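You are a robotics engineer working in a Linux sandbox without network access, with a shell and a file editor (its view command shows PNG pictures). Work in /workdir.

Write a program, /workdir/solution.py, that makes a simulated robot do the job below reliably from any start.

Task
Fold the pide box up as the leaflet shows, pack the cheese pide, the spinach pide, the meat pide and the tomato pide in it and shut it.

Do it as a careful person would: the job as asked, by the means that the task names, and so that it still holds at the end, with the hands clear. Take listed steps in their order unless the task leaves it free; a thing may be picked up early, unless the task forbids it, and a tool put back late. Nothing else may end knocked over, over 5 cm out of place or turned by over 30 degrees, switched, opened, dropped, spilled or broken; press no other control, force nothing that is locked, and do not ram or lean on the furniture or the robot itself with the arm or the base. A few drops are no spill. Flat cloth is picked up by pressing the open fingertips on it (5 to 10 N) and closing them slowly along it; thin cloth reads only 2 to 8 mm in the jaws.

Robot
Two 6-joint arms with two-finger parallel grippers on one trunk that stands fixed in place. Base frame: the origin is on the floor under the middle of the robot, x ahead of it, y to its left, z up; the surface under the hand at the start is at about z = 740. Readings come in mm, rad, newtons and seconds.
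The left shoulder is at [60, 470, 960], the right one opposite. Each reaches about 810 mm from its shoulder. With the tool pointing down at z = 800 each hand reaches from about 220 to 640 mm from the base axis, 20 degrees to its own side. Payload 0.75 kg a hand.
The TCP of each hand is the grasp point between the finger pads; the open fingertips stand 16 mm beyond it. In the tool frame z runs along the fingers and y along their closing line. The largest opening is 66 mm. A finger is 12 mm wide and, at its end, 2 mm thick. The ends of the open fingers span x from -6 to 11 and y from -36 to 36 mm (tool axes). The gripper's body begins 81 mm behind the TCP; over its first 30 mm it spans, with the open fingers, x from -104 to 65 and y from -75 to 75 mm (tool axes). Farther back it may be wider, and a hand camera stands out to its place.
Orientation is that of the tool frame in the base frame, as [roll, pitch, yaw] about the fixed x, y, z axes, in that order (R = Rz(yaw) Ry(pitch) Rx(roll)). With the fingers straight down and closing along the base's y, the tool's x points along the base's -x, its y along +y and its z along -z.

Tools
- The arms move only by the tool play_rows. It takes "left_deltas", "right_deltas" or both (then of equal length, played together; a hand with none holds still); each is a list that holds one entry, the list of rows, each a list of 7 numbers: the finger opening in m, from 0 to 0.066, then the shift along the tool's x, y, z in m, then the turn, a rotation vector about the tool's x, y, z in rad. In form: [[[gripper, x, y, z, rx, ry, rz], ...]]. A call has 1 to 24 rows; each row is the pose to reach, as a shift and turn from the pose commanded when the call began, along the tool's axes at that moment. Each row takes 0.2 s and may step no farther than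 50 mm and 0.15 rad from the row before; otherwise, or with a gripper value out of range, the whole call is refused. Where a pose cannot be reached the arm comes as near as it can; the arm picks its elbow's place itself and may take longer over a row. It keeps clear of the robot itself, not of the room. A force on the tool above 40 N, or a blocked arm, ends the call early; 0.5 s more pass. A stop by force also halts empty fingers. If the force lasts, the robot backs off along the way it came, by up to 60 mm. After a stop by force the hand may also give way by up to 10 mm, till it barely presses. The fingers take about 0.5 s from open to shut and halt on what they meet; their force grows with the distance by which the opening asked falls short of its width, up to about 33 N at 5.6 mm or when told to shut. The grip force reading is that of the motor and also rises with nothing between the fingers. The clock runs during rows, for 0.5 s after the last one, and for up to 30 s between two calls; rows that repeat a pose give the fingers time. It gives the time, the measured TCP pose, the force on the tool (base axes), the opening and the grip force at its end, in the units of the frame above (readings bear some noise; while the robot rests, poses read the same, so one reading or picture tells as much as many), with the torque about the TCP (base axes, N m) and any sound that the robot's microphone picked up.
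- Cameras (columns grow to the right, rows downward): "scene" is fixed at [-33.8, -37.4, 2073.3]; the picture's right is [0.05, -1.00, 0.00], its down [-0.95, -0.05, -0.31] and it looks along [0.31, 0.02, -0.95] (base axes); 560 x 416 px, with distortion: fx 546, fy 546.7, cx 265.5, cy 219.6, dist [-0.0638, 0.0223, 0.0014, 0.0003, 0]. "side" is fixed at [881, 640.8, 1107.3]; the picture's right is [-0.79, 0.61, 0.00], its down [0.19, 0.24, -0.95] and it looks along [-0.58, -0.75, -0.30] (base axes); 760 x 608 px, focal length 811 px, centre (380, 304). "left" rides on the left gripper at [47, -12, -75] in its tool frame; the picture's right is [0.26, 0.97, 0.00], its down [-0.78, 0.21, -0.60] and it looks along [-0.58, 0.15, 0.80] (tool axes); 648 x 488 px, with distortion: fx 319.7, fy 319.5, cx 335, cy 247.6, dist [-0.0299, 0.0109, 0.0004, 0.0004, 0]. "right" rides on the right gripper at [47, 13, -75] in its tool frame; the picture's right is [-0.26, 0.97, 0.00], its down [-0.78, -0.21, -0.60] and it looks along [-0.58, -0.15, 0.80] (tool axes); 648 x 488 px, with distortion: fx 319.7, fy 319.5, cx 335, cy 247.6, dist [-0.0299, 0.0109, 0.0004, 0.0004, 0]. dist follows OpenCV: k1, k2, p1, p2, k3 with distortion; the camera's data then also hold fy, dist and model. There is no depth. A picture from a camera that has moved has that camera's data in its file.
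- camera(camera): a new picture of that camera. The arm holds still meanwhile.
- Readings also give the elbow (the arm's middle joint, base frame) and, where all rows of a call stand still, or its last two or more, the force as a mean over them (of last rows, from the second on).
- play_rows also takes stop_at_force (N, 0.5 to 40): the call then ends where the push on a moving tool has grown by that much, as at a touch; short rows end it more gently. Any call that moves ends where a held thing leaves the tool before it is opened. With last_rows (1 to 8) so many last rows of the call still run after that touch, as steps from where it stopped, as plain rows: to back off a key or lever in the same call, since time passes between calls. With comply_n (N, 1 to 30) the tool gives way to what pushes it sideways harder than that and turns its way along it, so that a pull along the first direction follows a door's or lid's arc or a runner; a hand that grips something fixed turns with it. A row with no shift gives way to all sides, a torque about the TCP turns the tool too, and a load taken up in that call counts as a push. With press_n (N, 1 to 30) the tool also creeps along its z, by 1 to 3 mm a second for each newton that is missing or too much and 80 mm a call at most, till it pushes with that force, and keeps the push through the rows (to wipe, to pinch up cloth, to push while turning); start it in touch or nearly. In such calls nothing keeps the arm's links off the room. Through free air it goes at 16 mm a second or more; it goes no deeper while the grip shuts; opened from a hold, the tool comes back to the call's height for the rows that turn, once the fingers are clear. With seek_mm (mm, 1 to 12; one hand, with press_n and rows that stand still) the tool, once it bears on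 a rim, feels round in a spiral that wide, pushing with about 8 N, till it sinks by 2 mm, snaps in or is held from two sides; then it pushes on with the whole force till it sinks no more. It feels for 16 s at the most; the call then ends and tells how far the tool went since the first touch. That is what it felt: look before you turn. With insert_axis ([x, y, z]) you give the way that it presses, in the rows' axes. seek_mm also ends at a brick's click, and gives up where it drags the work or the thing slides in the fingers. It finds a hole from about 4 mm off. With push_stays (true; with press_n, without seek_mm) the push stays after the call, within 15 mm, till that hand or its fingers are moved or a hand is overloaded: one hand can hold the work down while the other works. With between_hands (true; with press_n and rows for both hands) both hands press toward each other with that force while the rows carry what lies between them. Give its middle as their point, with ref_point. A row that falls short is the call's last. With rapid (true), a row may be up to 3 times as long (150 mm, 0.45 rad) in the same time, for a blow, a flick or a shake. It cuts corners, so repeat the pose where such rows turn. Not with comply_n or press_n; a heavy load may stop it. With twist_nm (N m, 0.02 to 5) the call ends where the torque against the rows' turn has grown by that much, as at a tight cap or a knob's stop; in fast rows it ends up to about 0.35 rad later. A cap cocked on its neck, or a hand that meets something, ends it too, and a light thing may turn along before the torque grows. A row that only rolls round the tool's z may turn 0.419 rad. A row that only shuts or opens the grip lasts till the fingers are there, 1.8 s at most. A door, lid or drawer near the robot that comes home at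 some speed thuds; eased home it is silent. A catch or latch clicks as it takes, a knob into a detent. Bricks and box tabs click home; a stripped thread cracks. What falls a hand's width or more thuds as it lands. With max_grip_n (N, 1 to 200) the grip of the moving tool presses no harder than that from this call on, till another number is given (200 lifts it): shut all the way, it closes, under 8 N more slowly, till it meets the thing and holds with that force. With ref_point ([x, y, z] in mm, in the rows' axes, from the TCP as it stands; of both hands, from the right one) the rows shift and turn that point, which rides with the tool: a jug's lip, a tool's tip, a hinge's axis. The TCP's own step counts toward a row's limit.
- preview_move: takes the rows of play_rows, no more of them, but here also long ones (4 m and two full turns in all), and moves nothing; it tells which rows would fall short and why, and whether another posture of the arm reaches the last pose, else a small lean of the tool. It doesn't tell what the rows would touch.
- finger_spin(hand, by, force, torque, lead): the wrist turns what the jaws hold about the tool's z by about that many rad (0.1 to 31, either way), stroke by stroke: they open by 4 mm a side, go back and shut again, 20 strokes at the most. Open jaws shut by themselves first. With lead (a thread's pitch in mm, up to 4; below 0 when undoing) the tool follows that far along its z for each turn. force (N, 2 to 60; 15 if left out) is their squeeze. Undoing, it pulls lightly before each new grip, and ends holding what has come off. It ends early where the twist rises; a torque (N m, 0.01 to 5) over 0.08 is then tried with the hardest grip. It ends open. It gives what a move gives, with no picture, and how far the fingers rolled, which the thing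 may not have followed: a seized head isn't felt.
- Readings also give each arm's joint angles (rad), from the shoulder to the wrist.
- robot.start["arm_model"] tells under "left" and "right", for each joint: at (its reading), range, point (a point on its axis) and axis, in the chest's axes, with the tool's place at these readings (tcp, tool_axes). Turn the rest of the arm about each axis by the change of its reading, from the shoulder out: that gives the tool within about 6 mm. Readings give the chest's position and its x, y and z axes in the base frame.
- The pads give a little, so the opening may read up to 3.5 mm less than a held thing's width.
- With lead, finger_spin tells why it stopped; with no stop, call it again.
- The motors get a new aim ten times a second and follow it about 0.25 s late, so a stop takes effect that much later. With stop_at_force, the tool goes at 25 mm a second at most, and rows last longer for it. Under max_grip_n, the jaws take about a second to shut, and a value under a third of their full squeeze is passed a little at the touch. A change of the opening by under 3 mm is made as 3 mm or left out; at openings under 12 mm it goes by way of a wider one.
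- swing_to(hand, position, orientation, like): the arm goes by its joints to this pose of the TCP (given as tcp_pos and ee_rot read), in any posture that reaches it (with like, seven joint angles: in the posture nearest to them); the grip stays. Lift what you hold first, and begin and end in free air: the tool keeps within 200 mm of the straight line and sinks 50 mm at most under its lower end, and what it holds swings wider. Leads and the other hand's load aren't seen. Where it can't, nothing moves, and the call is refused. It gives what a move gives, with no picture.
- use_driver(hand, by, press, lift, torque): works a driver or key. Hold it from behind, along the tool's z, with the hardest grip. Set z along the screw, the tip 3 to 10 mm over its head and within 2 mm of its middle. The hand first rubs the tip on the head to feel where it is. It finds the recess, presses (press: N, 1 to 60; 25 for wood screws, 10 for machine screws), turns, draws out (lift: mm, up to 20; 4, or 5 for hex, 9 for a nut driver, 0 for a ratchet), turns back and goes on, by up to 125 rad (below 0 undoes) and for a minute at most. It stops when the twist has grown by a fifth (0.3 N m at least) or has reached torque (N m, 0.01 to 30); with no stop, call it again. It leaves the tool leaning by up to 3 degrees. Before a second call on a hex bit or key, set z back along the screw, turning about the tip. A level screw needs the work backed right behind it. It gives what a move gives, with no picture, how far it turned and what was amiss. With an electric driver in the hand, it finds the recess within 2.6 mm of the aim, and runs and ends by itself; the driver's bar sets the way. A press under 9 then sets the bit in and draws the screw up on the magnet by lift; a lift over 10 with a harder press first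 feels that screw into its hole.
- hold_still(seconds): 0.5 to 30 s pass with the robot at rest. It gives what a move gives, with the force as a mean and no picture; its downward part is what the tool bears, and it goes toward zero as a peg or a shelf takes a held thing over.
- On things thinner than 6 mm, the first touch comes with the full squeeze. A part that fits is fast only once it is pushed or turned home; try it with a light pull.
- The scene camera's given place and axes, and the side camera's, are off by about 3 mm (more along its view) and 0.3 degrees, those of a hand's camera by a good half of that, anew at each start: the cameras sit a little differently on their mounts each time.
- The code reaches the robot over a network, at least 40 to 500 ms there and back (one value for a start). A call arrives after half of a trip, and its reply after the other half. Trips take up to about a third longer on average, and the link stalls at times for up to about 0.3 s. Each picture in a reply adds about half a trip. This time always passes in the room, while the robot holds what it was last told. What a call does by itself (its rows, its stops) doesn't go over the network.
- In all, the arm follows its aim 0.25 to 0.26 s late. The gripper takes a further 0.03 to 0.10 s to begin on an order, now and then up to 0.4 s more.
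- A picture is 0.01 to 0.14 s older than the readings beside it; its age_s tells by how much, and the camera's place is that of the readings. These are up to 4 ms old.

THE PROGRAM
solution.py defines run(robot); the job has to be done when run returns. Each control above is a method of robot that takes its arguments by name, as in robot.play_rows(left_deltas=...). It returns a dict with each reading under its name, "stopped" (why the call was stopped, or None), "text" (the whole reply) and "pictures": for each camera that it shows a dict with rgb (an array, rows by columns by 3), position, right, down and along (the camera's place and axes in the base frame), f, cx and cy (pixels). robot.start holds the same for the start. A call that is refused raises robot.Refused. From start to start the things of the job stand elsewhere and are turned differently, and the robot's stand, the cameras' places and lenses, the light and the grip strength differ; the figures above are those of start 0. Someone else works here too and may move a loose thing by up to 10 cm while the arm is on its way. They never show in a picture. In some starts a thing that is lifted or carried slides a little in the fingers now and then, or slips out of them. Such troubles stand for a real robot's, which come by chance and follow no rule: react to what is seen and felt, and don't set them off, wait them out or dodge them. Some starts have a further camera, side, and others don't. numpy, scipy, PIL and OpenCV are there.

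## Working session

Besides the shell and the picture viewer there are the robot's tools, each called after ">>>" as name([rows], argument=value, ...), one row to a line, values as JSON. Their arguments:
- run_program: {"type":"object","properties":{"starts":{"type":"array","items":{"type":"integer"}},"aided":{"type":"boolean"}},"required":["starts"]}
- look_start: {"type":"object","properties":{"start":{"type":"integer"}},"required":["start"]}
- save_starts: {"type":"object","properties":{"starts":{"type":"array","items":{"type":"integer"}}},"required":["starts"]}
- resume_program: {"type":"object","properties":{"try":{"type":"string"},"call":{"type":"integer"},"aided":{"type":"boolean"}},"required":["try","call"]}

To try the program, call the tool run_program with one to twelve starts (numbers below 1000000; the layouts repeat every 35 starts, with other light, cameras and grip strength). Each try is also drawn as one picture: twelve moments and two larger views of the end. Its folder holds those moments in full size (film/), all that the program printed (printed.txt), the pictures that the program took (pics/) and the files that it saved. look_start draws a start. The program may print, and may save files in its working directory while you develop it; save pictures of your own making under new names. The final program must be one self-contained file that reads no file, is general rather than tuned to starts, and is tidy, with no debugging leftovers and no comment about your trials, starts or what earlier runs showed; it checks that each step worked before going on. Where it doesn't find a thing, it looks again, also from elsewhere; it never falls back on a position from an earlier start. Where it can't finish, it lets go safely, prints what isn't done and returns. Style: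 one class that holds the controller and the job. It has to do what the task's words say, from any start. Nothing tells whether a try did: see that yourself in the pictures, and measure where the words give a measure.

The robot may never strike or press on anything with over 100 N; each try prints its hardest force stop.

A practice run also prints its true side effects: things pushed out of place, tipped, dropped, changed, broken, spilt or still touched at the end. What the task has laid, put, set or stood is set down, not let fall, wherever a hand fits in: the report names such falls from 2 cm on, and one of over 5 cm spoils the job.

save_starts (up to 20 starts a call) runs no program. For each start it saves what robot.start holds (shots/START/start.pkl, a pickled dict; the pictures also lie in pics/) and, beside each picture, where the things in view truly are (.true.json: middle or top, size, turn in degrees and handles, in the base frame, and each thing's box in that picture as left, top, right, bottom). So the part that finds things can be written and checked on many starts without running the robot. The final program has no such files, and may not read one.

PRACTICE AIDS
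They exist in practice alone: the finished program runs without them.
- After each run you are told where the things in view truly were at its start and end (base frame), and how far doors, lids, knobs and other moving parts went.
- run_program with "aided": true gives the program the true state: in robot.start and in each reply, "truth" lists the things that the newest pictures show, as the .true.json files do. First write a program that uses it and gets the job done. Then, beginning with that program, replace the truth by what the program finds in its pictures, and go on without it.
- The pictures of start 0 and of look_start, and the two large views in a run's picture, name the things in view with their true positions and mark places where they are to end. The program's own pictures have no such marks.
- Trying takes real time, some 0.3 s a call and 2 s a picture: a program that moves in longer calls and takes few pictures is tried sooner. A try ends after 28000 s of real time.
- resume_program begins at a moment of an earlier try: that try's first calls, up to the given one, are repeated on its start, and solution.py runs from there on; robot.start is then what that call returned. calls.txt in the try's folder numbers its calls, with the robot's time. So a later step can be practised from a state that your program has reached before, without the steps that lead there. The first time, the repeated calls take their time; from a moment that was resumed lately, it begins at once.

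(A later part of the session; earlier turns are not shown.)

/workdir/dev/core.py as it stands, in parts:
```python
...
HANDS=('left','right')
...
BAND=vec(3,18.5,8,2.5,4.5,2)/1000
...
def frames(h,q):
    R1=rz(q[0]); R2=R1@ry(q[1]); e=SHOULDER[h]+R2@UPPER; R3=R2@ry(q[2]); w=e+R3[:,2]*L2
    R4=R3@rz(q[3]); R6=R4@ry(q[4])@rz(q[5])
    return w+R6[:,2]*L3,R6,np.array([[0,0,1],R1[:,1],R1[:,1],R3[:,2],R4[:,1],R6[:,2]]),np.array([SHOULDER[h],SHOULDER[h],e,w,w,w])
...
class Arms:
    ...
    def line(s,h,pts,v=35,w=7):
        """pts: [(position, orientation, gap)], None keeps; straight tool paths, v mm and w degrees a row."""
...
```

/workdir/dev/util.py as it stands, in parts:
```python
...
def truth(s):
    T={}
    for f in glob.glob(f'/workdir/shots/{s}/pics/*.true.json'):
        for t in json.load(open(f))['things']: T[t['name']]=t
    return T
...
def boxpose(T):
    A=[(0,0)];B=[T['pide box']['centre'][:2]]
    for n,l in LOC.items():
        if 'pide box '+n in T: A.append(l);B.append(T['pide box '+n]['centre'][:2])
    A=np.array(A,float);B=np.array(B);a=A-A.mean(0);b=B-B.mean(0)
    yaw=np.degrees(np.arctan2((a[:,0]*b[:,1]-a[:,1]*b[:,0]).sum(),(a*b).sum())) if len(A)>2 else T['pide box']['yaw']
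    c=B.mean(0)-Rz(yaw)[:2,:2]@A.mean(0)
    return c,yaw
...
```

View /tmp/v.png

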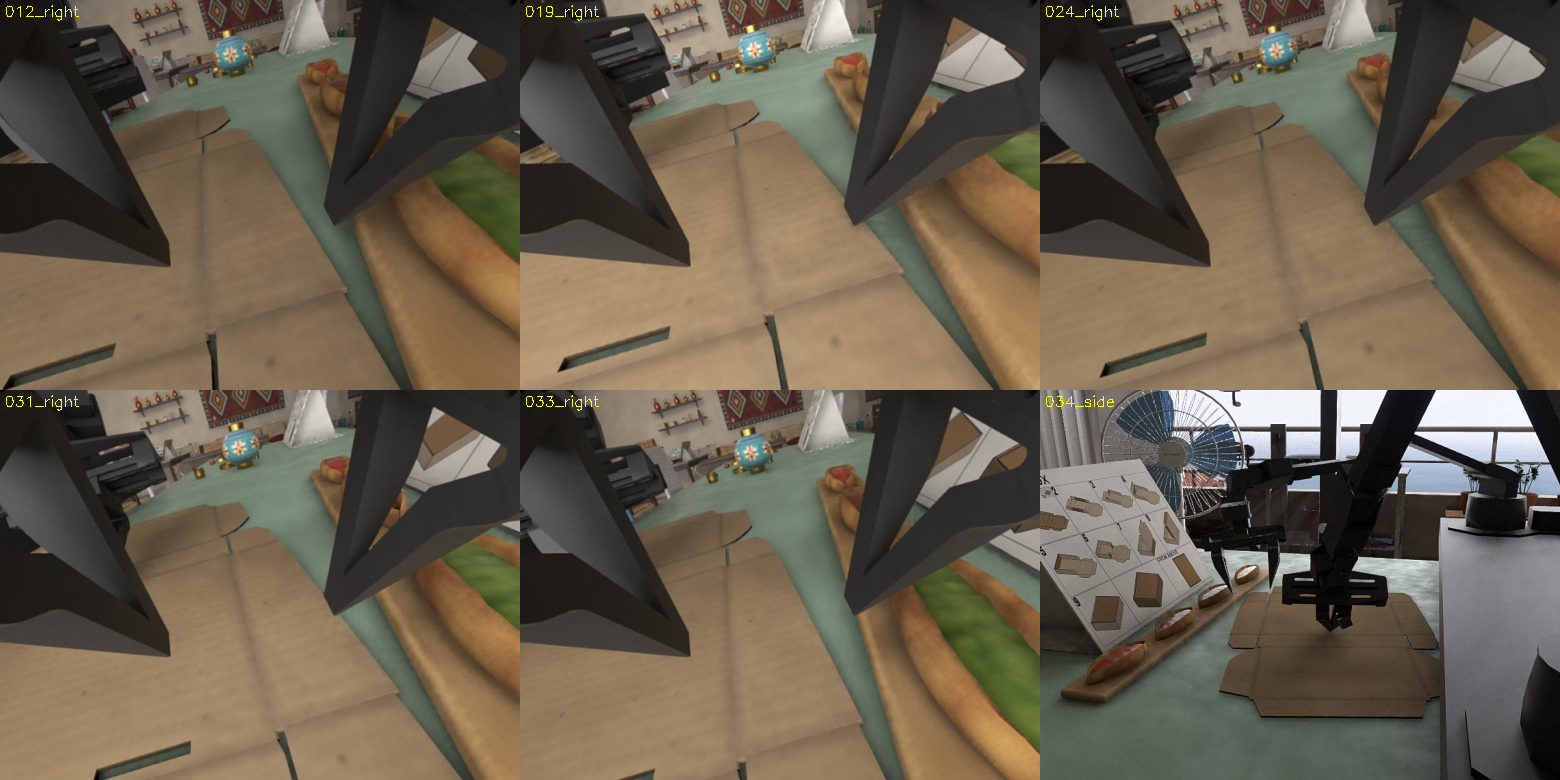

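```bash
cd /workdir/dev; cat > /tmp/f.py <<'E'
import sys; sys.path.insert(0,'/workdir/dev')
from core import *
def grav(h,q):
    p,R,ax,pt=frames(h,q); com=[(pt[1]+pt[2])/2,(pt[2]+pt[3])/2,pt[3]+R[:,2]*80]; m=[.8,.9,.9]; first=[1,2,5]
    return np.array([sum(mm*np.dot(ax[j],np.cross(c-pt[j],[0,0,-9.81e-3])) for c,mm,f in zip(com,m,first) if j<=f) for j in range(6)])
im=np.full((6*260,3*500,3),255,np.uint8); k=0
for s in (25,16,17):
  log,pics=pickle.load(open(f'/workdir/runs/006_start{s}/log.pkl','rb'))
  for h in HANDS:
    L=[l for l in log if l[0]==h]
    for a,b in zip(L[:-1],L[1:]):
        cmd=b[1]-b[4]+BAND*b[3]; e=b[2]-cmd; g=grav(h,b[2]); d=b[1]-a[1]
        for c,j in enumerate((1,2,4)):
            if abs(d[j])<0.005: continue
            big=np.abs(d).max()>0.15
            cv2.circle(im,(int(c*500+g[j]*(45,90,400)[c]+20),int(k*260+130-e[j]*3000)),4,(255,0,0) if b[3][j]>0 else (0,0,255),-1 if big else 1)
    for e in (-.02,0,.02): cv2.line(im,(0,int(k*260+130-e*3000)),(1500,int(k*260+130-e*3000)),(0,0,0) if e==0 else (200,200,200),1)
    k+=1
cv2.imwrite('/tmp/v.png',cv2.resize(im,None,fx=.65,fy=.65,interpolation=cv2.INTER_AREA))
log,pics=pickle.load(open(f'/workdir/runs/007_start25/log.pkl','rb'))
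for b in log:
    if b[0]=='right': print((b[1]*1000).round().astype(int),((b[2]-b[1])*1000).round().astype(int),b[3],(b[4]*1000).round().astype(int)[1:3],grav('right',b[2])[1:3])
E
python3 /tmp/f.py
```

```text
[  624  1117   366   447  1584 -1164] [  1  17 -40  -5  16   9] [-1.  1. -1.  1.  1. -1.] [6 0] [10.4  4. ]
[  624  1192   583   456  1322 -1295] [-3  7 -5  3 10  2] [-1.  1.  1.  1. -1. -1.] [ 16 -24] [10.4  3.9]
[  624  1211   579   458  1309 -1301] [ -3 -10   4   3  -3   1] [-1.  1. -1.  1. -1. -1.] [ 20 -27] [10.4  3.9]
[  624  1202   581   457  1315 -1298] [ -1 -10  23   4 -11  -6] [-1.  -1.   0.5  0.6  1.   1. ] [ 20 -27] [10.4  3.9]
[  627  1172   643   461  1286 -1311] [ 0  1 11  0 -8  4] [ 0.7 -1.   1.   1.  -1.  -1. ] [ 20 -27] [10.4  3.9]
[  629  1145   697   464  1260 -1321] [ 1  3 12 -3 -9  0] [ 1. -1.  1.  1. -1. -1.] [ 20 -27] [10.3  3.9]
[  630  1133   722   465  1248 -1326] [  2  -4  18  -4 -14  -4] [ 1. -1.  1.  1. -1. -1.] [ 20 -27] [10.2  3.8]
[  632  1121   746   467  1237 -1331] [ 0  3  6 -6 -7 -1] [ 1. -1.  1.  1. -1. -1.] [ 20 -27] [10.2  3.8]
[  633  1110   769   469  1226 -1335] [  1  -2  13  -6 -10   0] [ 1. -1.  1.  1. -1. -1.] [ 20 -27] [10.2  3.8]
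[  633  1106   765   468  1233 -1332] [  2  -5  19  -5 -15  -3] [ 0.8 -1.  -1.   0.3  1.   1. ] [ 20 -27] [10.2  3.8]
[  633  1099   769   467  1236 -1330] [ 2 -1 20 -4 -6  0] [ 0.9 -1.   1.  -0.   1.   1. ] [ 20 -27] [10.2  3.8]
[  633  1088   777   467  1238 -1328] [ 2 -1 21 -4 -6 -2] [ 1.  -1.   1.  -0.3  1.   1. ] [ 20 -27] [10.1  3.8]
[  634  1069   795   467  1239 -1327] [ 1 -1 20 -4 -5 -3] [ 1.  -1.   1.  -0.4  1.   1. ] [ 20 -27] [10.1  3.8]
[  636  1045   821   467  1236 -1327] [ -1   2  19  -1 -11  -5] [ 1.  -1.   1.  -0.1 -1.   1. ] [ 20 -27] [10.1  3.8]
[  623  1181   548   453  1364 -1274] [  0 -10  28  -1 -17  -4] [-1.  1. -1. -1.  1.  1.] [ 20 -27] [10.4  4. ]
```

View /tmp/v.png

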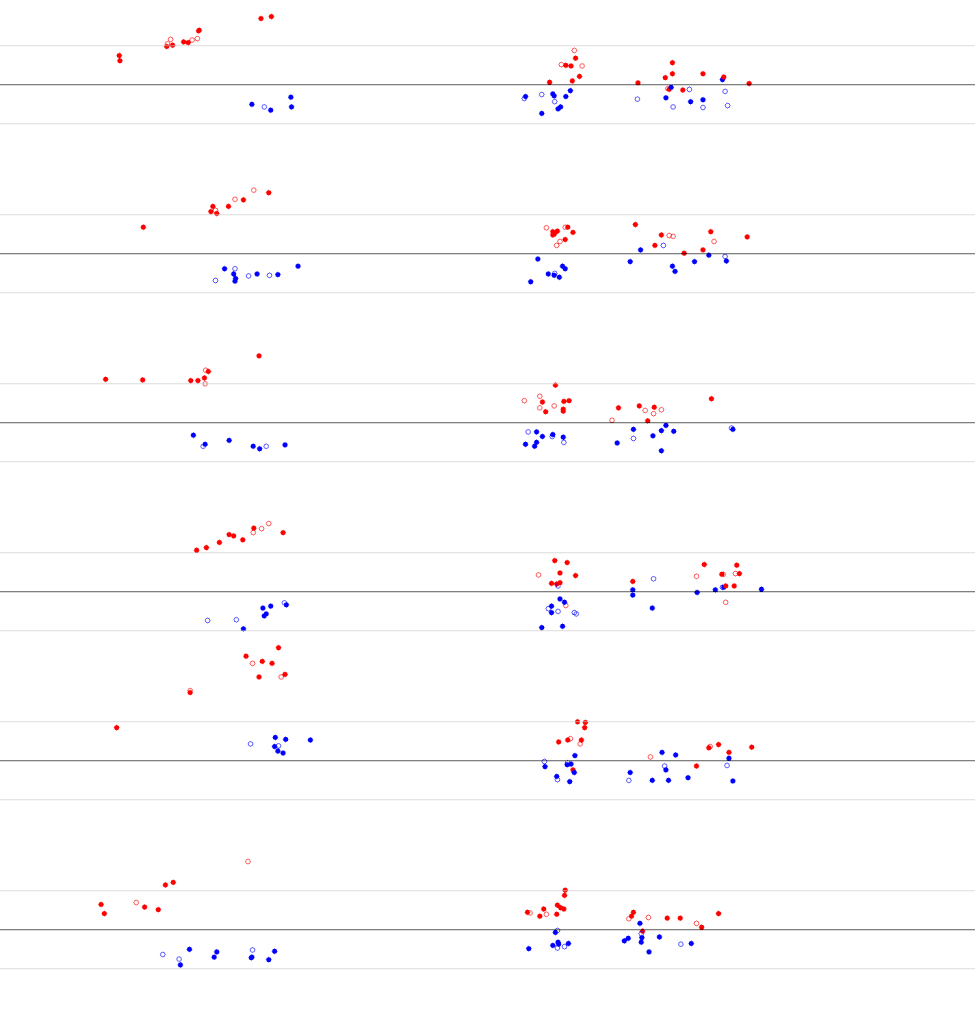

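```bash
cd /workdir; ls; ls dev runs; cat dev/core.py
```

```text
dev
pics
runs
shots
solution.py
start0
dev:
__pycache__
core.py
core0.py
exp.py
flat.py
kin.py
last.sh
mont.py
util.py

runs:
003_start0
004_start26
005_start25
005_start26
005_start30
006_start16
006_start17
006_start25
007_start25
import numpy as np, time, pickle, cv2
from scipy.spatial.transform import Rotation as Rot
np.set_printoptions(precision=1,suppress=True,linewidth=200)
HANDS=('left','right')
def vec(*a): return np.array(a,float)
def rx(a): c,s=np.cos(a),np.sin(a); return np.array([[1,0,0],[0,c,-s],[0,s,c]])
def ry(a): c,s=np.cos(a),np.sin(a); return np.array([[c,0,s],[0,1,0],[-s,0,c]])
def rz(a): c,s=np.cos(a),np.sin(a); return np.array([[c,-s,0],[s,c,0],[0,0,1]])
def Rx(d): return rx(np.radians(d))
def Ry(d): return ry(np.radians(d))
def Rz(d): return rz(np.radians(d))
def rotvec(R): return Rot.from_matrix(R).as_rotvec()
def turn(v): return cv2.Rodrigues(np.asarray(v,float))[0]
def wrap(a): return (a+np.pi)%(2*np.pi)-np.pi
DOWN=np.diag([-1.,1,-1])
SHOULDER={'left':vec(60,470,960),'right':vec(60,-470,960)}
SIGN={'left':vec(-1,1,1,-1,1,-1),'right':vec(1,1,1,1,1,1)}
UPPER=vec(59.55,0,300); L1=np.hypot(300,59.55); A1=np.arctan2(59.55,300); L2=300.; L3=199.7
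BAND=vec(3,18.5,8,2.5,4.5,2)/1000
SAG=vec(0,6,0,0,2,0)/1000
def frames(h,q):
    R1=rz(q[0]); R2=R1@ry(q[1]); e=SHOULDER[h]+R2@UPPER; R3=R2@ry(q[2]); w=e+R3[:,2]*L2
    R4=R3@rz(q[3]); R6=R4@ry(q[4])@rz(q[5])
    return w+R6[:,2]*L3,R6,np.array([[0,0,1],R1[:,1],R1[:,1],R3[:,2],R4[:,1],R6[:,2]]),np.array([SHOULDER[h],SHOULDER[h],e,w,w,w])
def fk(h,q): return frames(h,q)[:2]
def ik(h,p,R):
    w=p-R[:,2]*L3-SHOULDER[h]; q1=np.arctan2(w[1],w[0]); r=np.hypot(w[0],w[1])
    c=(r*r+w[2]**2-L1*L1-L2*L2)/(2*L1*L2)
    if abs(c)>1: return None
    b=np.arccos(c); q2=np.arctan2(r,w[2])-np.arctan2(L2*np.sin(b),L1+L2*np.cos(b))-A1; q3=b+A1
    M=(rz(q1)@ry(q2+q3)).T@R
    return vec(q1,q2,q3,np.arctan2(M[1,2],M[0,2]),np.arccos(np.clip(M[2,2],-1,1)),np.arctan2(M[2,1],-M[2,0]))
class Arms:
    def __init__(s,robot):
        s.robot=robot; s.r=robot.start; s.log=[]; s.pics=[]; s.n=0; s.out=open('out.txt','w',buffering=1)
        s.cmd={h:s.read_pose(h) for h in HANDS}
        s.aim={h:s.joints(h) for h in HANDS}; s.side={h:np.zeros(6) for h in HANDS}; s.bias={h:SAG.copy() for h in HANDS}
        s.gap={h:66. for h in HANDS}; s.off={h:np.zeros(6) for h in HANDS}
        s.truth={t['name']:t for t in (s.r.get('truth') or [])}
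    def say(s,*a): print(f'[{s.n} {s.r["time_s"]:.0f}s]',*a,file=s.out)
    def read_pose(s,h): return np.array(s.r[h+'_tcp_pos']),Rot.from_euler('xyz',s.r[h+'_ee_rot']).as_matrix()
    def joints(s,h): return np.array(s.r[h+'_joint angles'])[[0,1,3,4,5,6]]*SIGN[h]
    def force(s,h): return np.array(s.r[h+'_wrist_force'])
    def error(s,h,q): return s.off[h]
    def true_fk(s,h,q): return fk(h,q+s.error(h,q))
    def true_ik(s,h,p,R):
        q=ik(h,p,R)
        if q is None: raise ValueError(f'{h} cannot reach {p}')
        return q-s.error(h,q-s.error(h,q))
    def pose(s,h): return s.true_fk(h,s.joints(h))
    def goal(s,h): return s.true_fk(h,s.aim[h])
    def play(s,paths,learn=True,hold=0,**kw):
        """paths: hand -> [(joints, gap)], played together."""
        n=max(len(p) for p in paths.values()); seq={}; moved={}
        for h,p in paths.items():
            p=list(p)+[p[-1]]*(n-len(p)+hold); seq[h]=[]; q0=s.aim[h]
            for q,g in p:
                s.side[h]=np.clip(s.side[h]+(q-s.aim[h])/0.0015,-1,1); s.aim[h]=q
                c=q-s.bias[h]+BAND*s.side[h]; c[2]=max(c[2],0.3)
                seq[h].append((*fk(h,c),g))
            s.gap[h]=p[-1][1]; moved[h]=np.abs(s.aim[h]-q0)>0.004
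        rows={h:[] for h in seq}; last={h:s.cmd[h] for h in seq}
        for i in range(n+hold):
            d={h:(seq[h][i][0]-last[h][0],rotvec(last[h][1].T@seq[h][i][1])) for h in seq}
            m=int(max(1,max(np.ceil(max(np.linalg.norm(a)/49,np.linalg.norm(b)/0.147)) for a,b in d.values())))
            for h in seq:
                rows[h]+=[(last[h][0]+d[h][0]*(k+1)/m,last[h][1]@turn(d[h][1]*(k+1)/m),seq[h][i][2]) for k in range(m)]; last[h]=seq[h][i][:2]
        n=len(next(iter(rows.values()))); per=int(np.ceil(n/np.ceil(n/24)))
        for i in range(0,n,per):
            a={}
            for h,p in rows.items():
                p0,R0=s.cmd[h]
                a[h+'_deltas']=[[[float(np.clip(g,0,66))/1000,*(R0.T@(q-p0)/1000),*rotvec(R0.T@R)] for q,R,g in p[i:i+per]]]
                s.cmd[h]=p[i:i+per][-1][:2]
            s.r=s.robot.play_rows(**a,**kw); s.n+=1
            extra=[l for l in s.r['text'].split('\n') if not l.split(':')[0] in s.r and 'allow a turn' not in l and 'stops so far' not in l]
            if extra or s.r['stopped']: s.say('   !!',s.r['stopped'],extra)
            if s.r['stopped'] or 'out of reach' in s.r['text']:
                for h in rows: s.cmd[h]=s.read_pose(h); s.aim[h]=s.joints(h); s.side[h]=np.zeros(6); s.bias[h]=SAG.copy()
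                return False
        for h in rows:
            e=s.joints(h)-s.aim[h]
            s.log.append((h,s.aim[h].copy(),s.joints(h),s.side[h].copy(),s.bias[h].copy(),s.force(h),learn))
            if learn: s.bias[h]=s.bias[h]+0.6*e*moved[h]
        return True
    def line(s,h,pts,v=35,w=7):
        """pts: [(position, orientation, gap)], None keeps; straight tool paths, v mm and w degrees a row."""
        p0,R0=s.goal(h); g0=s.gap[h]; out=[]
        for p,R,g in pts:
            p=p0 if p is None else np.array(p,float); R=R0 if R is None else R; g=g0 if g is None else g
            d=rotvec(R0.T@R); n=int(max(1,np.ceil(np.linalg.norm(p-p0)/v),np.ceil(np.degrees(np.linalg.norm(d))/w)))
            out+=[(s.true_ik(h,p0+(p-p0)*(i+1)/n,R0@turn(d*(i+1)/n)),g0+(g-g0)*(i+1)/n) for i in range(n)]
            p0,R0,g0=p,R,g
        return out
    def jline(s,h,p,R,g=None,v=40):
        q0=s.aim[h]; q=s.true_ik(h,np.array(p,float),R); p0,R0=s.goal(h)
        n=int(max(1,np.ceil(np.linalg.norm(p-p0)/v),np.ceil(np.abs(q-q0).max()/0.125)))
        return [(q0+(q-q0)*(i+1)/n,s.gap[h] if g is None else g) for i in range(n)]
    def go(s,h,p,R=None,g=None,v=35,w=7,**kw): return s.play({h:s.line(h,[(p,R,g)],v,w)},**kw)
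    def show(s,h,tag=''):
        p,R=s.pose(h); c,C=s.goal(h)
        s.say(tag,h,'goal',c,'d',p-c,'rot',np.degrees(rotvec(R@C.T)),'F',s.force(h),'gap',s.r[h+'_finger_gap'],'gf',s.r[h+'_grasp_force'])
    def look(s,c):
        r=s.robot.camera(camera=c); s.n+=1
        s.seen={t['name']:t for t in (r.get('truth') or [])}; s.truth.update(s.seen)
        p=r['pictures'][c]; p['name']=c; p['q']={h:s.joints(h) for h in HANDS}; p['tool']={h:s.read_pose(h) for h in HANDS}; p['side']={h:s.side[h].copy() for h in HANDS}
        p['gap']={h:s.r[h+'_finger_gap'] for h in HANDS}; p['truth']=s.seen; p['n']=s.n
        s.pics.append(p); return p
    def angles(s,c='scene',tag=''):
        s.look(c); b=s.seen.get('pide box')
        s.say(tag,'box',(b['centre'],b['yaw'],b['tilt']) if b else None,{n[9:]:t['now'] for n,t in s.seen.items() if 'now' in t and abs(t['now'])>0.6})
    def dump(s): pickle.dump((s.log,s.pics),open('log.pkl','wb'))
```

```bash
cd /workdir; cat dev/exp.py; cat solution.py; cat dev/flat.py; cat dev/util.py; cat dev/mont.py dev/last.sh
```

```text
from core import *
from util import boxpose
OFF={25:{'left':[-49,-7,16,73,-76,108],'right':[-17,13,-17,10,45,-27]}}
TIP=np.array([[-6,0,16],[6,0,16],[11,0,15],[-6,2,16],[6,2,16],[11,2,15.]])
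class Exp(Arms):
    def __init__(s,robot,start=25):
        super().__init__(robot); s.off={h:np.array(OFF[start][h])/1000 for h in HANDS}; s.dz={h:0. for h in HANDS}
        s.setbox()
    def setbox(s):
        o,y=boxpose(s.truth) if not any(abs(t.get('now',0))>1 for t in s.truth.values()) else (s.truth['pide box']['centre'][:2],s.truth['pide box']['yaw'])
        s.o=vec(*o,740); s.B=Rz(y)
    def tool(s,h,tip,R,f=0,g=0,low=True):
        """TCP pose in the base frame for the pad tip of finger f (box frame); with low, tip z is that of its lowest corner."""
        loc=vec(2.5,f*g/2,16); p=np.array(tip,float)-R@loc
        if low:
            c=np.vstack([(TIP*[1,k,1]+[0,k*g/2,0]) for k in ((f,) if f else (-1,1))]); p[2]=tip[2]-(c@R.T)[:,2].min()
        return s.o+s.B@p+[0,0,s.dz[h]],s.B@R,g
    def tip(s,h,f=0):
        p,R=s.pose(h); return s.B.T@(p+R@vec(2.5,f*s.r[h+'_finger_gap']/2,16)-s.o)-[0,0,s.dz[h]]
    def to(s,h,pts,v=35,w=7,**kw): return s.play({h:s.line(h,pts,v,w)},**kw)
    def fly(s,h,pt): s.play({h:s.jline(h,*pt)})
    def st(s,h,f=0,tag=''):
        s.say(tag,h,'tip',s.tip(h,f),'err',s.B.T@(s.pose(h)[0]-s.goal(h)[0]),'F',s.B.T@s.force(h),'gap',s.r[h+'_finger_gap'],s.r[h+'_grasp_force'])
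    def press(s,h,tip,R,f=0,g=0,force=6):
        tip=np.array(tip,float)
        s.to(h,[s.tool(h,tip+[0,0,10],R,f,g)],v=20); F0=s.force(h)[2]; d=-4.
        while True:
            d=d+4 if d<2 else d+2
            s.to(h,[s.tool(h,tip-[0,0,d],R,f,g)],v=5,learn=False); s.st(h,f,'press')
            if s.force(h)[2]-F0>force or d>14: break
        s.dz[h]+=s.pose(h)[0][2]-s.tool(h,tip,R,f,g)[0][2]; s.say('dz',s.dz[h])
import sys; sys.path.insert(0,'/workdir/dev')
from exp import *
def run(robot):
    a=Exp(robot)
    try:
        L,Rr='left','right'
        RL=Rx(-35)@Rz(-90)@DOWN
        a.fly(L,a.tool(L,[0,70,120],RL)); a.press(L,[0,70,3],RL)
        R=Rx(25)@Ry(5)@Rz(90)@DOWN   # finger -1 is the far one
        g=66
        R=Rx(25)@Ry(8)@Rz(90)@DOWN
        a.fly(Rr,a.tool(Rr,[168,-60,120],R,-1,g)); a.press(Rr,[168,-60,0],R,-1,g,force=3)
        a.to(Rr,[a.tool(Rr,[168,-60,-0.5],R,-1,g)],learn=False); a.st(Rr,-1); a.look(Rr)
        for x in (164,160,158,156,154):
            a.to(Rr,[a.tool(Rr,[x,-60,-0.5],R,-1,g)],learn=False); a.st(Rr,-1,'in')
        a.look(Rr)
        for z in (3,6,10,16,22):
            a.to(Rr,[a.tool(Rr,[111.5+np.sqrt(48**2-z*z)-5,-60,z],R,-1,g)],learn=False); a.st(Rr,-1,'up'); a.angles(Rr)
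        a.to(Rr,[a.tool(Rr,[170,-60,22],R,-1,g)],v=10); a.angles(Rr); a.angles('side')
    finally: a.dump()
from util import *
from scipy.ndimage import map_coordinates
HALF=[(0,-187),(43,-187),(45.5,-190),(77,-190),(79.5,-187),(106,-187),(109.3,-142.6),(146.3,-142.6),(157.7,-121.7),(157.7,-83.3),(159.6,-83.3),(159.6,83),(157.3,83),(157.3,116.7),(147,137.3),(112,137.3),(107,140.7),(115,142.7),(123.3,148.3),(132.3,158.3),(139.7,170),(146,184.3),(146.3,276.3),(109,290),(108.7,297.3),(103.7,297.7),(92.3,337.5),(0,337.5)]
def outline(half=None,step=5):
    half=half or HALF
    P=np.array(half+[(-x,y) for x,y in half[-2:0:-1]],float); Q=np.roll(P,-1,0); pts=[];nr=[]
    for a,b in zip(P,Q):
        L=np.linalg.norm(b-a)
        if L<8: continue
        n=max(1,int((L-5)/step)); d=(b-a)/L
        for s in np.linspace(3,L-3,n+1): pts.append(a+d*s); nr.append((d[1],-d[0]))
    return np.array(pts),np.array(nr)
def chroma(rgb):
    f=cv2.GaussianBlur(rgb.astype(np.float32),(0,0),0.8)+4
    return np.log(f[...,0]/f[...,1]),f.mean(2)
def fitcam(c,org,yaw,Rt=None,Ls=(30,22,14,8,5,4,3),prior=(0.08,15)):
    R,t=Rt or camRt(c); R0,t0=R,t; F,B=chroma(c['rgb']); p2,n2=outline(); Rb=Rz(yaw); o=np.array([*org,0])
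    N=np.c_[n2,0*n2[:,0]]@Rb.T; P=np.c_[p2,0*p2[:,0]+743]@Rb.T+o
    facing=((t-P)*N).sum(1)>0; P[facing,2]=741.5
    for L in Ls:
        uv=proj(c,P,(R,t)); T=np.cross([0,0,1],N); e=proj(c,P+T,(R,t))-uv; e/=np.linalg.norm(e,axis=1)[:,None]
        n=np.c_[e[:,1],-e[:,0]]; n*=np.sign(((proj(c,P+N,(R,t))-uv)*n).sum(1))[:,None]
        s=np.arange(-L-3,L+3.01,0.5); S=uv[:,None]+s[None,:,None]*n[:,None]
        ok=(((P-t)@R)[:,2]>30)&(uv[:,0]>4)&(uv[:,0]<F.shape[1]-5)&(uv[:,1]>4)&(uv[:,1]<F.shape[0]-5)
        f=map_coordinates(F,[S[...,1],S[...,0]],order=1,mode='nearest'); b=map_coordinates(B,[S[...,1],S[...,0]],order=1,mode='nearest')
        g=f[:,4:-8]-f[:,8:-4]; wide=f[:,:-12]-f[:,12:]
        g=np.where((wide>0.22)&(b[:,:-12]>45)&(b[:,12:]>45),g,0); k=g.argmax(1); i=np.arange(len(k)); ok&=g[i,k]>0.08
        w=np.clip(g-0.6*g.max(1)[:,None],0,None)*(np.abs(np.arange(g.shape[1])-k[:,None])<5); d=(w*s[6:-6]).sum(1)/(w.sum(1)+1e-9)
        tgt=(uv*n).sum(1)+d
        for it in range(5):
            def res(x): return ((proj(c,P[ok],(Rot.from_rotvec(x[:3]).as_matrix()@R,t+x[3:]))*n[ok]).sum(1)-tgt[ok])
            r=res(np.zeros(6)); J=np.array([(res(np.eye(6)[j]*1e-4)-r)/1e-4 for j in range(6)]).T
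            sc=max(0.6,L/5); w=1/(1+(r/sc)**2)/sc**2*0.3
            W=np.diag([prior[0]**-2]*3+[prior[1]**-2]*3); x0=np.r_[Rot.from_matrix(R@R0.T).as_rotvec(),t-t0]
            Hs=J.T@(J*w[:,None])+W; x=-np.linalg.solve(Hs,J.T@(w*r)+W@x0); R=Rot.from_rotvec(x[:3]).as_matrix()@R; t=t+x[3:]
    return (R,t),dict(n=int((np.abs(r)<1.2).sum()),m=int(ok.sum()),rms=float(np.median(np.abs(r))) if ok.any() else 9,sd=np.sqrt(np.diag(np.linalg.inv(Hs))))
CAM={'left':np.array([47,-12.5,-75.]),'right':np.array([47,13,-75.])}

def coarse(c,org,yaw,tcp):
    R,t=camRt(c); F,B=chroma(c['rgb']); F=cv2.GaussianBlur(F,(0,0),2); p2,n2=outline(step=10); Rb=Rz(yaw); o=np.array([*org,0])
    M=np.clip((F-0.02)/0.1,-1,1)*(B>45)
    Pi=np.c_[p2-n2*6,0*p2[:,0]+743]@Rb.T+o; Po=np.c_[p2+n2*6,0*p2[:,0]+743]@Rb.T+o; P=np.r_[Pi,Po]; out=[]
    g=np.arange(-12,12.1,1.5)
    for a in g:
      for b in g:
        for d in np.arange(-15,15.1,2.5):
            D=Rot.from_rotvec([a,b,d],degrees=True).as_matrix(); Rt=(D@R,tcp+D@(t-tcp))
            uv=proj(c,P,Rt).round().astype(int); ok=(uv>=0).all(1)&(uv[:,0]<F.shape[1])&(uv[:,1]<F.shape[0])&(((P-Rt[1])@Rt[0])[:,2]>30)
            v=np.zeros(len(P)); v[ok]=M[uv[ok,1],uv[ok,0]]; i,e=v[:len(Pi)],v[len(Pi):]
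            out.append(((np.clip(i,0,1)*np.clip(-e,0,1)).sum()-(np.clip(-i,0,1)).sum()*.5,Rt))
    out.sort(key=lambda a:-a[0]); return out[0][1]
import numpy as np, json, pickle, cv2, glob, os
from scipy.spatial.transform import Rotation as Rot
np.set_printoptions(precision=2,suppress=True,linewidth=200)
def Rm(rpy): return Rot.from_euler('xyz',rpy).as_matrix()
def Rz(a): return Rot.from_euler('z',a,degrees=True).as_matrix()
def Ry(a): return Rot.from_euler('y',a,degrees=True).as_matrix()
def Rx(a): return Rot.from_euler('x',a,degrees=True).as_matrix()
def loadpic(path):
    c=json.load(open(path[:-4]+'.json')); c['rgb']=cv2.imread(path)[:,:,::-1].copy(); return c
def camRt(c):
    R=np.array([c['right'],c['down'],c['along']],float).T
    u,s,vt=np.linalg.svd(R); return u@vt,np.array(c['position'],float)
def proj(c,P,Rt=None):
    R,t=Rt if Rt is not None else camRt(c)
    Q=(np.asarray(P,float)-t)@R
    x=Q[...,0]/Q[...,2]; y=Q[...,1]/Q[...,2]
    d=c.get('dist'); 
    if d is not None:
        r2=x*x+y*y; k=1+d[0]*r2+d[1]*r2*r2
        x,y=x*k+2*d[2]*x*y+d[3]*(r2+2*x*x), y*k+d[2]*(r2+2*y*y)+2*d[3]*x*y
    return np.stack([c['f']*x+c['cx'],c.get('fy',c['f'])*y+c['cy']],-1)
def ray(c,uv,Rt=None):
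    R,t=Rt if Rt is not None else camRt(c)
    K=np.array([[c['f'],0,c['cx']],[0,c.get('fy',c['f']),c['cy']],[0,0,1]])
    n=cv2.undistortPoints(np.array(uv,float).reshape(-1,1,2),K,np.array(c.get('dist',[0]*5),float)).reshape(-1,2)
    return t,np.c_[n,np.ones(len(n))]@R.T
def onplane(c,uv,z,Rt=None):
    t,d=ray(c,uv,Rt); return t+d*((z-t[2])/d[:,2])[:,None]
def truth(s):
    T={}
    for f in glob.glob(f'/workdir/shots/{s}/pics/*.true.json'):
        for t in json.load(open(f))['things']: T[t['name']]=t
    return T
LOC={'right back ear':(135.5,110.5),'left back ear':(-135.5,110.5),'right lid wing':(125.5,219.7),'left lid wing':(-125.5,219.7),'back wall':(0,110.8),'lid':(0,216.3),'right side':(135.6,0),'left side':(-135.6,0),'front wall':(0,-110.6),'lid flap':(0,317.6),'left front ear':(-135.5,-112.4),'right front ear':(135.5,-112.4),'wall top':(0,-138.2),'inner wall':(0,-165)}
def boxpose(T):
    A=[(0,0)];B=[T['pide box']['centre'][:2]]
    for n,l in LOC.items():
        if 'pide box '+n in T: A.append(l);B.append(T['pide box '+n]['centre'][:2])
    A=np.array(A,float);B=np.array(B);a=A-A.mean(0);b=B-B.mean(0)
    yaw=np.degrees(np.arctan2((a[:,0]*b[:,1]-a[:,1]*b[:,0]).sum(),(a*b).sum())) if len(A)>2 else T['pide box']['yaw']
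    c=B.mean(0)-Rz(yaw)[:2,:2]@A.mean(0)
    return c,yaw
def rectify(c,org,yaw,xr,yr,s,z=743,Rt=None):
    X,Y=np.meshgrid(np.arange(xr[1],xr[0],-1/s),np.arange(yr[1],yr[0],-1/s),indexing='ij')
    P=np.stack([X,Y,X*0],-1)@Rz(yaw).T+[org[0],org[1],z]
    uv=proj(c,P,Rt).astype(np.float32)
    return cv2.remap(c['rgb'],uv[...,0],uv[...,1],cv2.INTER_CUBIC)
def save(p,im): cv2.imwrite(p,np.ascontiguousarray(im[:,:,::-1]))
import sys,glob,cv2,numpy as np
d=sys.argv[1]; sel=sys.argv[2]; cols=int(sys.argv[3]) if len(sys.argv)>3 else 4; w=int(sys.argv[4]) if len(sys.argv)>4 else 420
f=[x for x in sorted(glob.glob(d+'/pics/*.png'),key=lambda x:int(x.split('/')[-1].split('_')[0])) if '/000_' not in x]
f=eval('f['+sel+']') if ':' in sel else [f[int(i)] for i in sel.split(',')]
ims=[]
for x in f:
    im=cv2.resize(cv2.imread(x),(w,w*3//4),interpolation=cv2.INTER_AREA)
    if x.endswith('t.png'): im=im[::-1,::-1].copy()
    cv2.putText(im,x.split('/')[-1][:-4],(4,16),0,.5,(0,255,255),1); ims.append(im)
while len(ims)%cols: ims.append(ims[0]*0)
cv2.imwrite('/tmp/v.png',np.vstack([np.hstack(ims[i:i+cols]) for i in range(0,len(ims),cols)]))
#!/bin/bash
ls -d /workdir/runs/*start${1}* | sort | tail -1
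```

View /workdir/start0/pics/000_side.png

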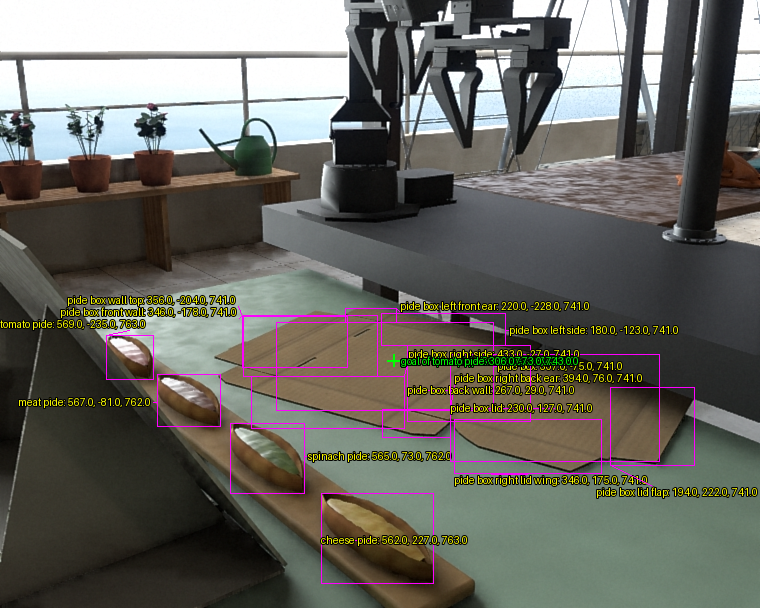

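View /workdir/start0/pics/000_scene.png

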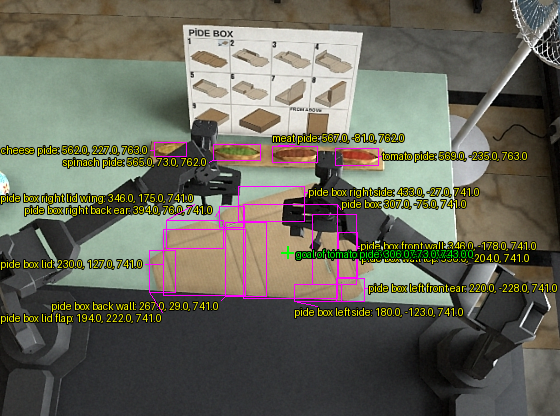

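```bash
cd /workdir; python3 -c "
import sys; sys.path.insert(0,'dev')
from util import *
for s in range(35):
    T=truth(s); c,y=boxpose(T)
    import pickle
    st=pickle.load(open(f'shots/{s}/start.pkl','rb'))
    ps=[T[n]['centre'] for n in T if n.endswith('pide')]
    b=[T[n] for n in T if 'board' in n]
    print(s,c.round(),round(y),'board',[(np.round(x['centre'][:2]),round(x['yaw'])) for x in b],list(st['pictures'].keys()))
print(list(T.keys()))
print(T['pide box'],T['pide box lid'])
"
```

```text
0 [307. -75.] 21 board [] ['scene', 'right', 'left', 'side']
1 [287.  98.] 13 board [] ['scene', 'right', 'left', 'side']
2 [ 367. -123.] 7 board [] ['scene', 'right', 'left', 'side']
3 [325.  60.] 1 board [] ['scene', 'right', 'left', 'side']
4 [262. -35.] -2 board [] ['scene', 'right', 'left', 'side']
5 [292. -11.] -13 board [] ['scene', 'right', 'left', 'side']
6 [ 383. -133.] 22 board [] ['scene', 'right', 'left', 'side']
7 [297.  -1.] 11 board [] ['scene', 'right', 'left', 'side']
8 [ 324. -119.] 16 board [] ['scene', 'right', 'left', 'side']
9 [331. -30.] 15 board [] ['scene', 'right', 'left', 'side']
10 [263. -67.] -14 board [] ['scene', 'right', 'left', 'side']
11 [301. -54.] 16 board [(array([530.,   4.]), -90)] ['scene', 'right', 'left', 'side']
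12 [311.  27.] 30 board [] ['scene', 'right', 'left', 'side']
13 [ 278. -167.] -14 board [] ['scene', 'right', 'left', 'side']
14 [364. -15.] 22 board [] ['scene', 'right', 'left', 'side']
15 [ 290. -111.] -4 board [(array([528., -35.]), -89)] ['scene', 'right', 'left', 'side']
16 [366.  52.] 32 board [] ['scene', 'right', 'left', 'side']
17 [ 343. -158.] -12 board [] ['scene', 'right', 'left', 'side']
18 [273.   7.] -14 board [(array([517.,   2.]), -90)] ['scene', 'right', 'left', 'side']
19 [299.  39.] 4 board [] ['scene', 'right', 'left', 'side']
20 [374. -46.] 9 board [(array([583., -20.]), -91)] ['scene', 'right', 'left', 'side']
21 [ 359. -170.] 3 board [] ['scene', 'right', 'left', 'side']
22 [ 367. -108.] 9 board [] ['scene', 'right', 'left', 'side']
23 [298. -56.] -13 board [] ['scene', 'right', 'left', 'side']
24 [287.  69.] 30 board [] ['scene', 'right', 'left', 'side']
25 [354. -22.] 13 board [] ['scene', 'right', 'left', 'side']
26 [335.  33.] 6 board [] ['scene', 'right', 'left', 'side']
27 [317. -50.] 9 board [] ['scene', 'right', 'left', 'side']
28 [342. -70.] 5 board [] ['scene', 'right', 'left', 'side']
29 [402.  -2.] 18 board [] ['scene', 'right', 'left', 'side']
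30 [356. -85.] 2 board [] ['scene', 'right', 'left', 'side']
31 [305. -13.] -15 board [] ['scene', 'right', 'left', 'side']
32 [299. 101.] -6 board [] ['scene', 'right', 'left', 'side']
33 [288. -69.] -5 board [] ['scene', 'right', 'left', 'side']
34 [346. 113.] -13 board [] ['scene', 'right', 'left', 'side']
['pide box', 'cheese pide', 'pide box inside', 'spinach pide', 'meat pide', 'tomato pide', 'pide box inner wall', 'pide box wall top', 'pide box front wall', 'pide box right front ear', 'pide box back wall', 'pide box left front ear', 'pide box lid', 'pide box left back ear', 'pide box right side', 'pide box right back ear']
{'name': 'pide box', 'centre': [346.0, 113.0, 741.0], 'size': [223.0, 173.0, 3.0], 'yaw': -13.0, 'tilt': 0, 'foot_top_z': [740.0, 743.0], 'box': [117, -7, 347, 163]} {'name': 'pide box lid', 'centre': [396.0, 323.0, 741.0], 'moves': 'turns', 'axis': [0.97, -0.23, 0.0], 'pivot': [377.0, 244.0, 741.0], 'now': 0.0, 'shut_open': [90.0, 0.0], 'box': [316, -7, 551, 224]}
```

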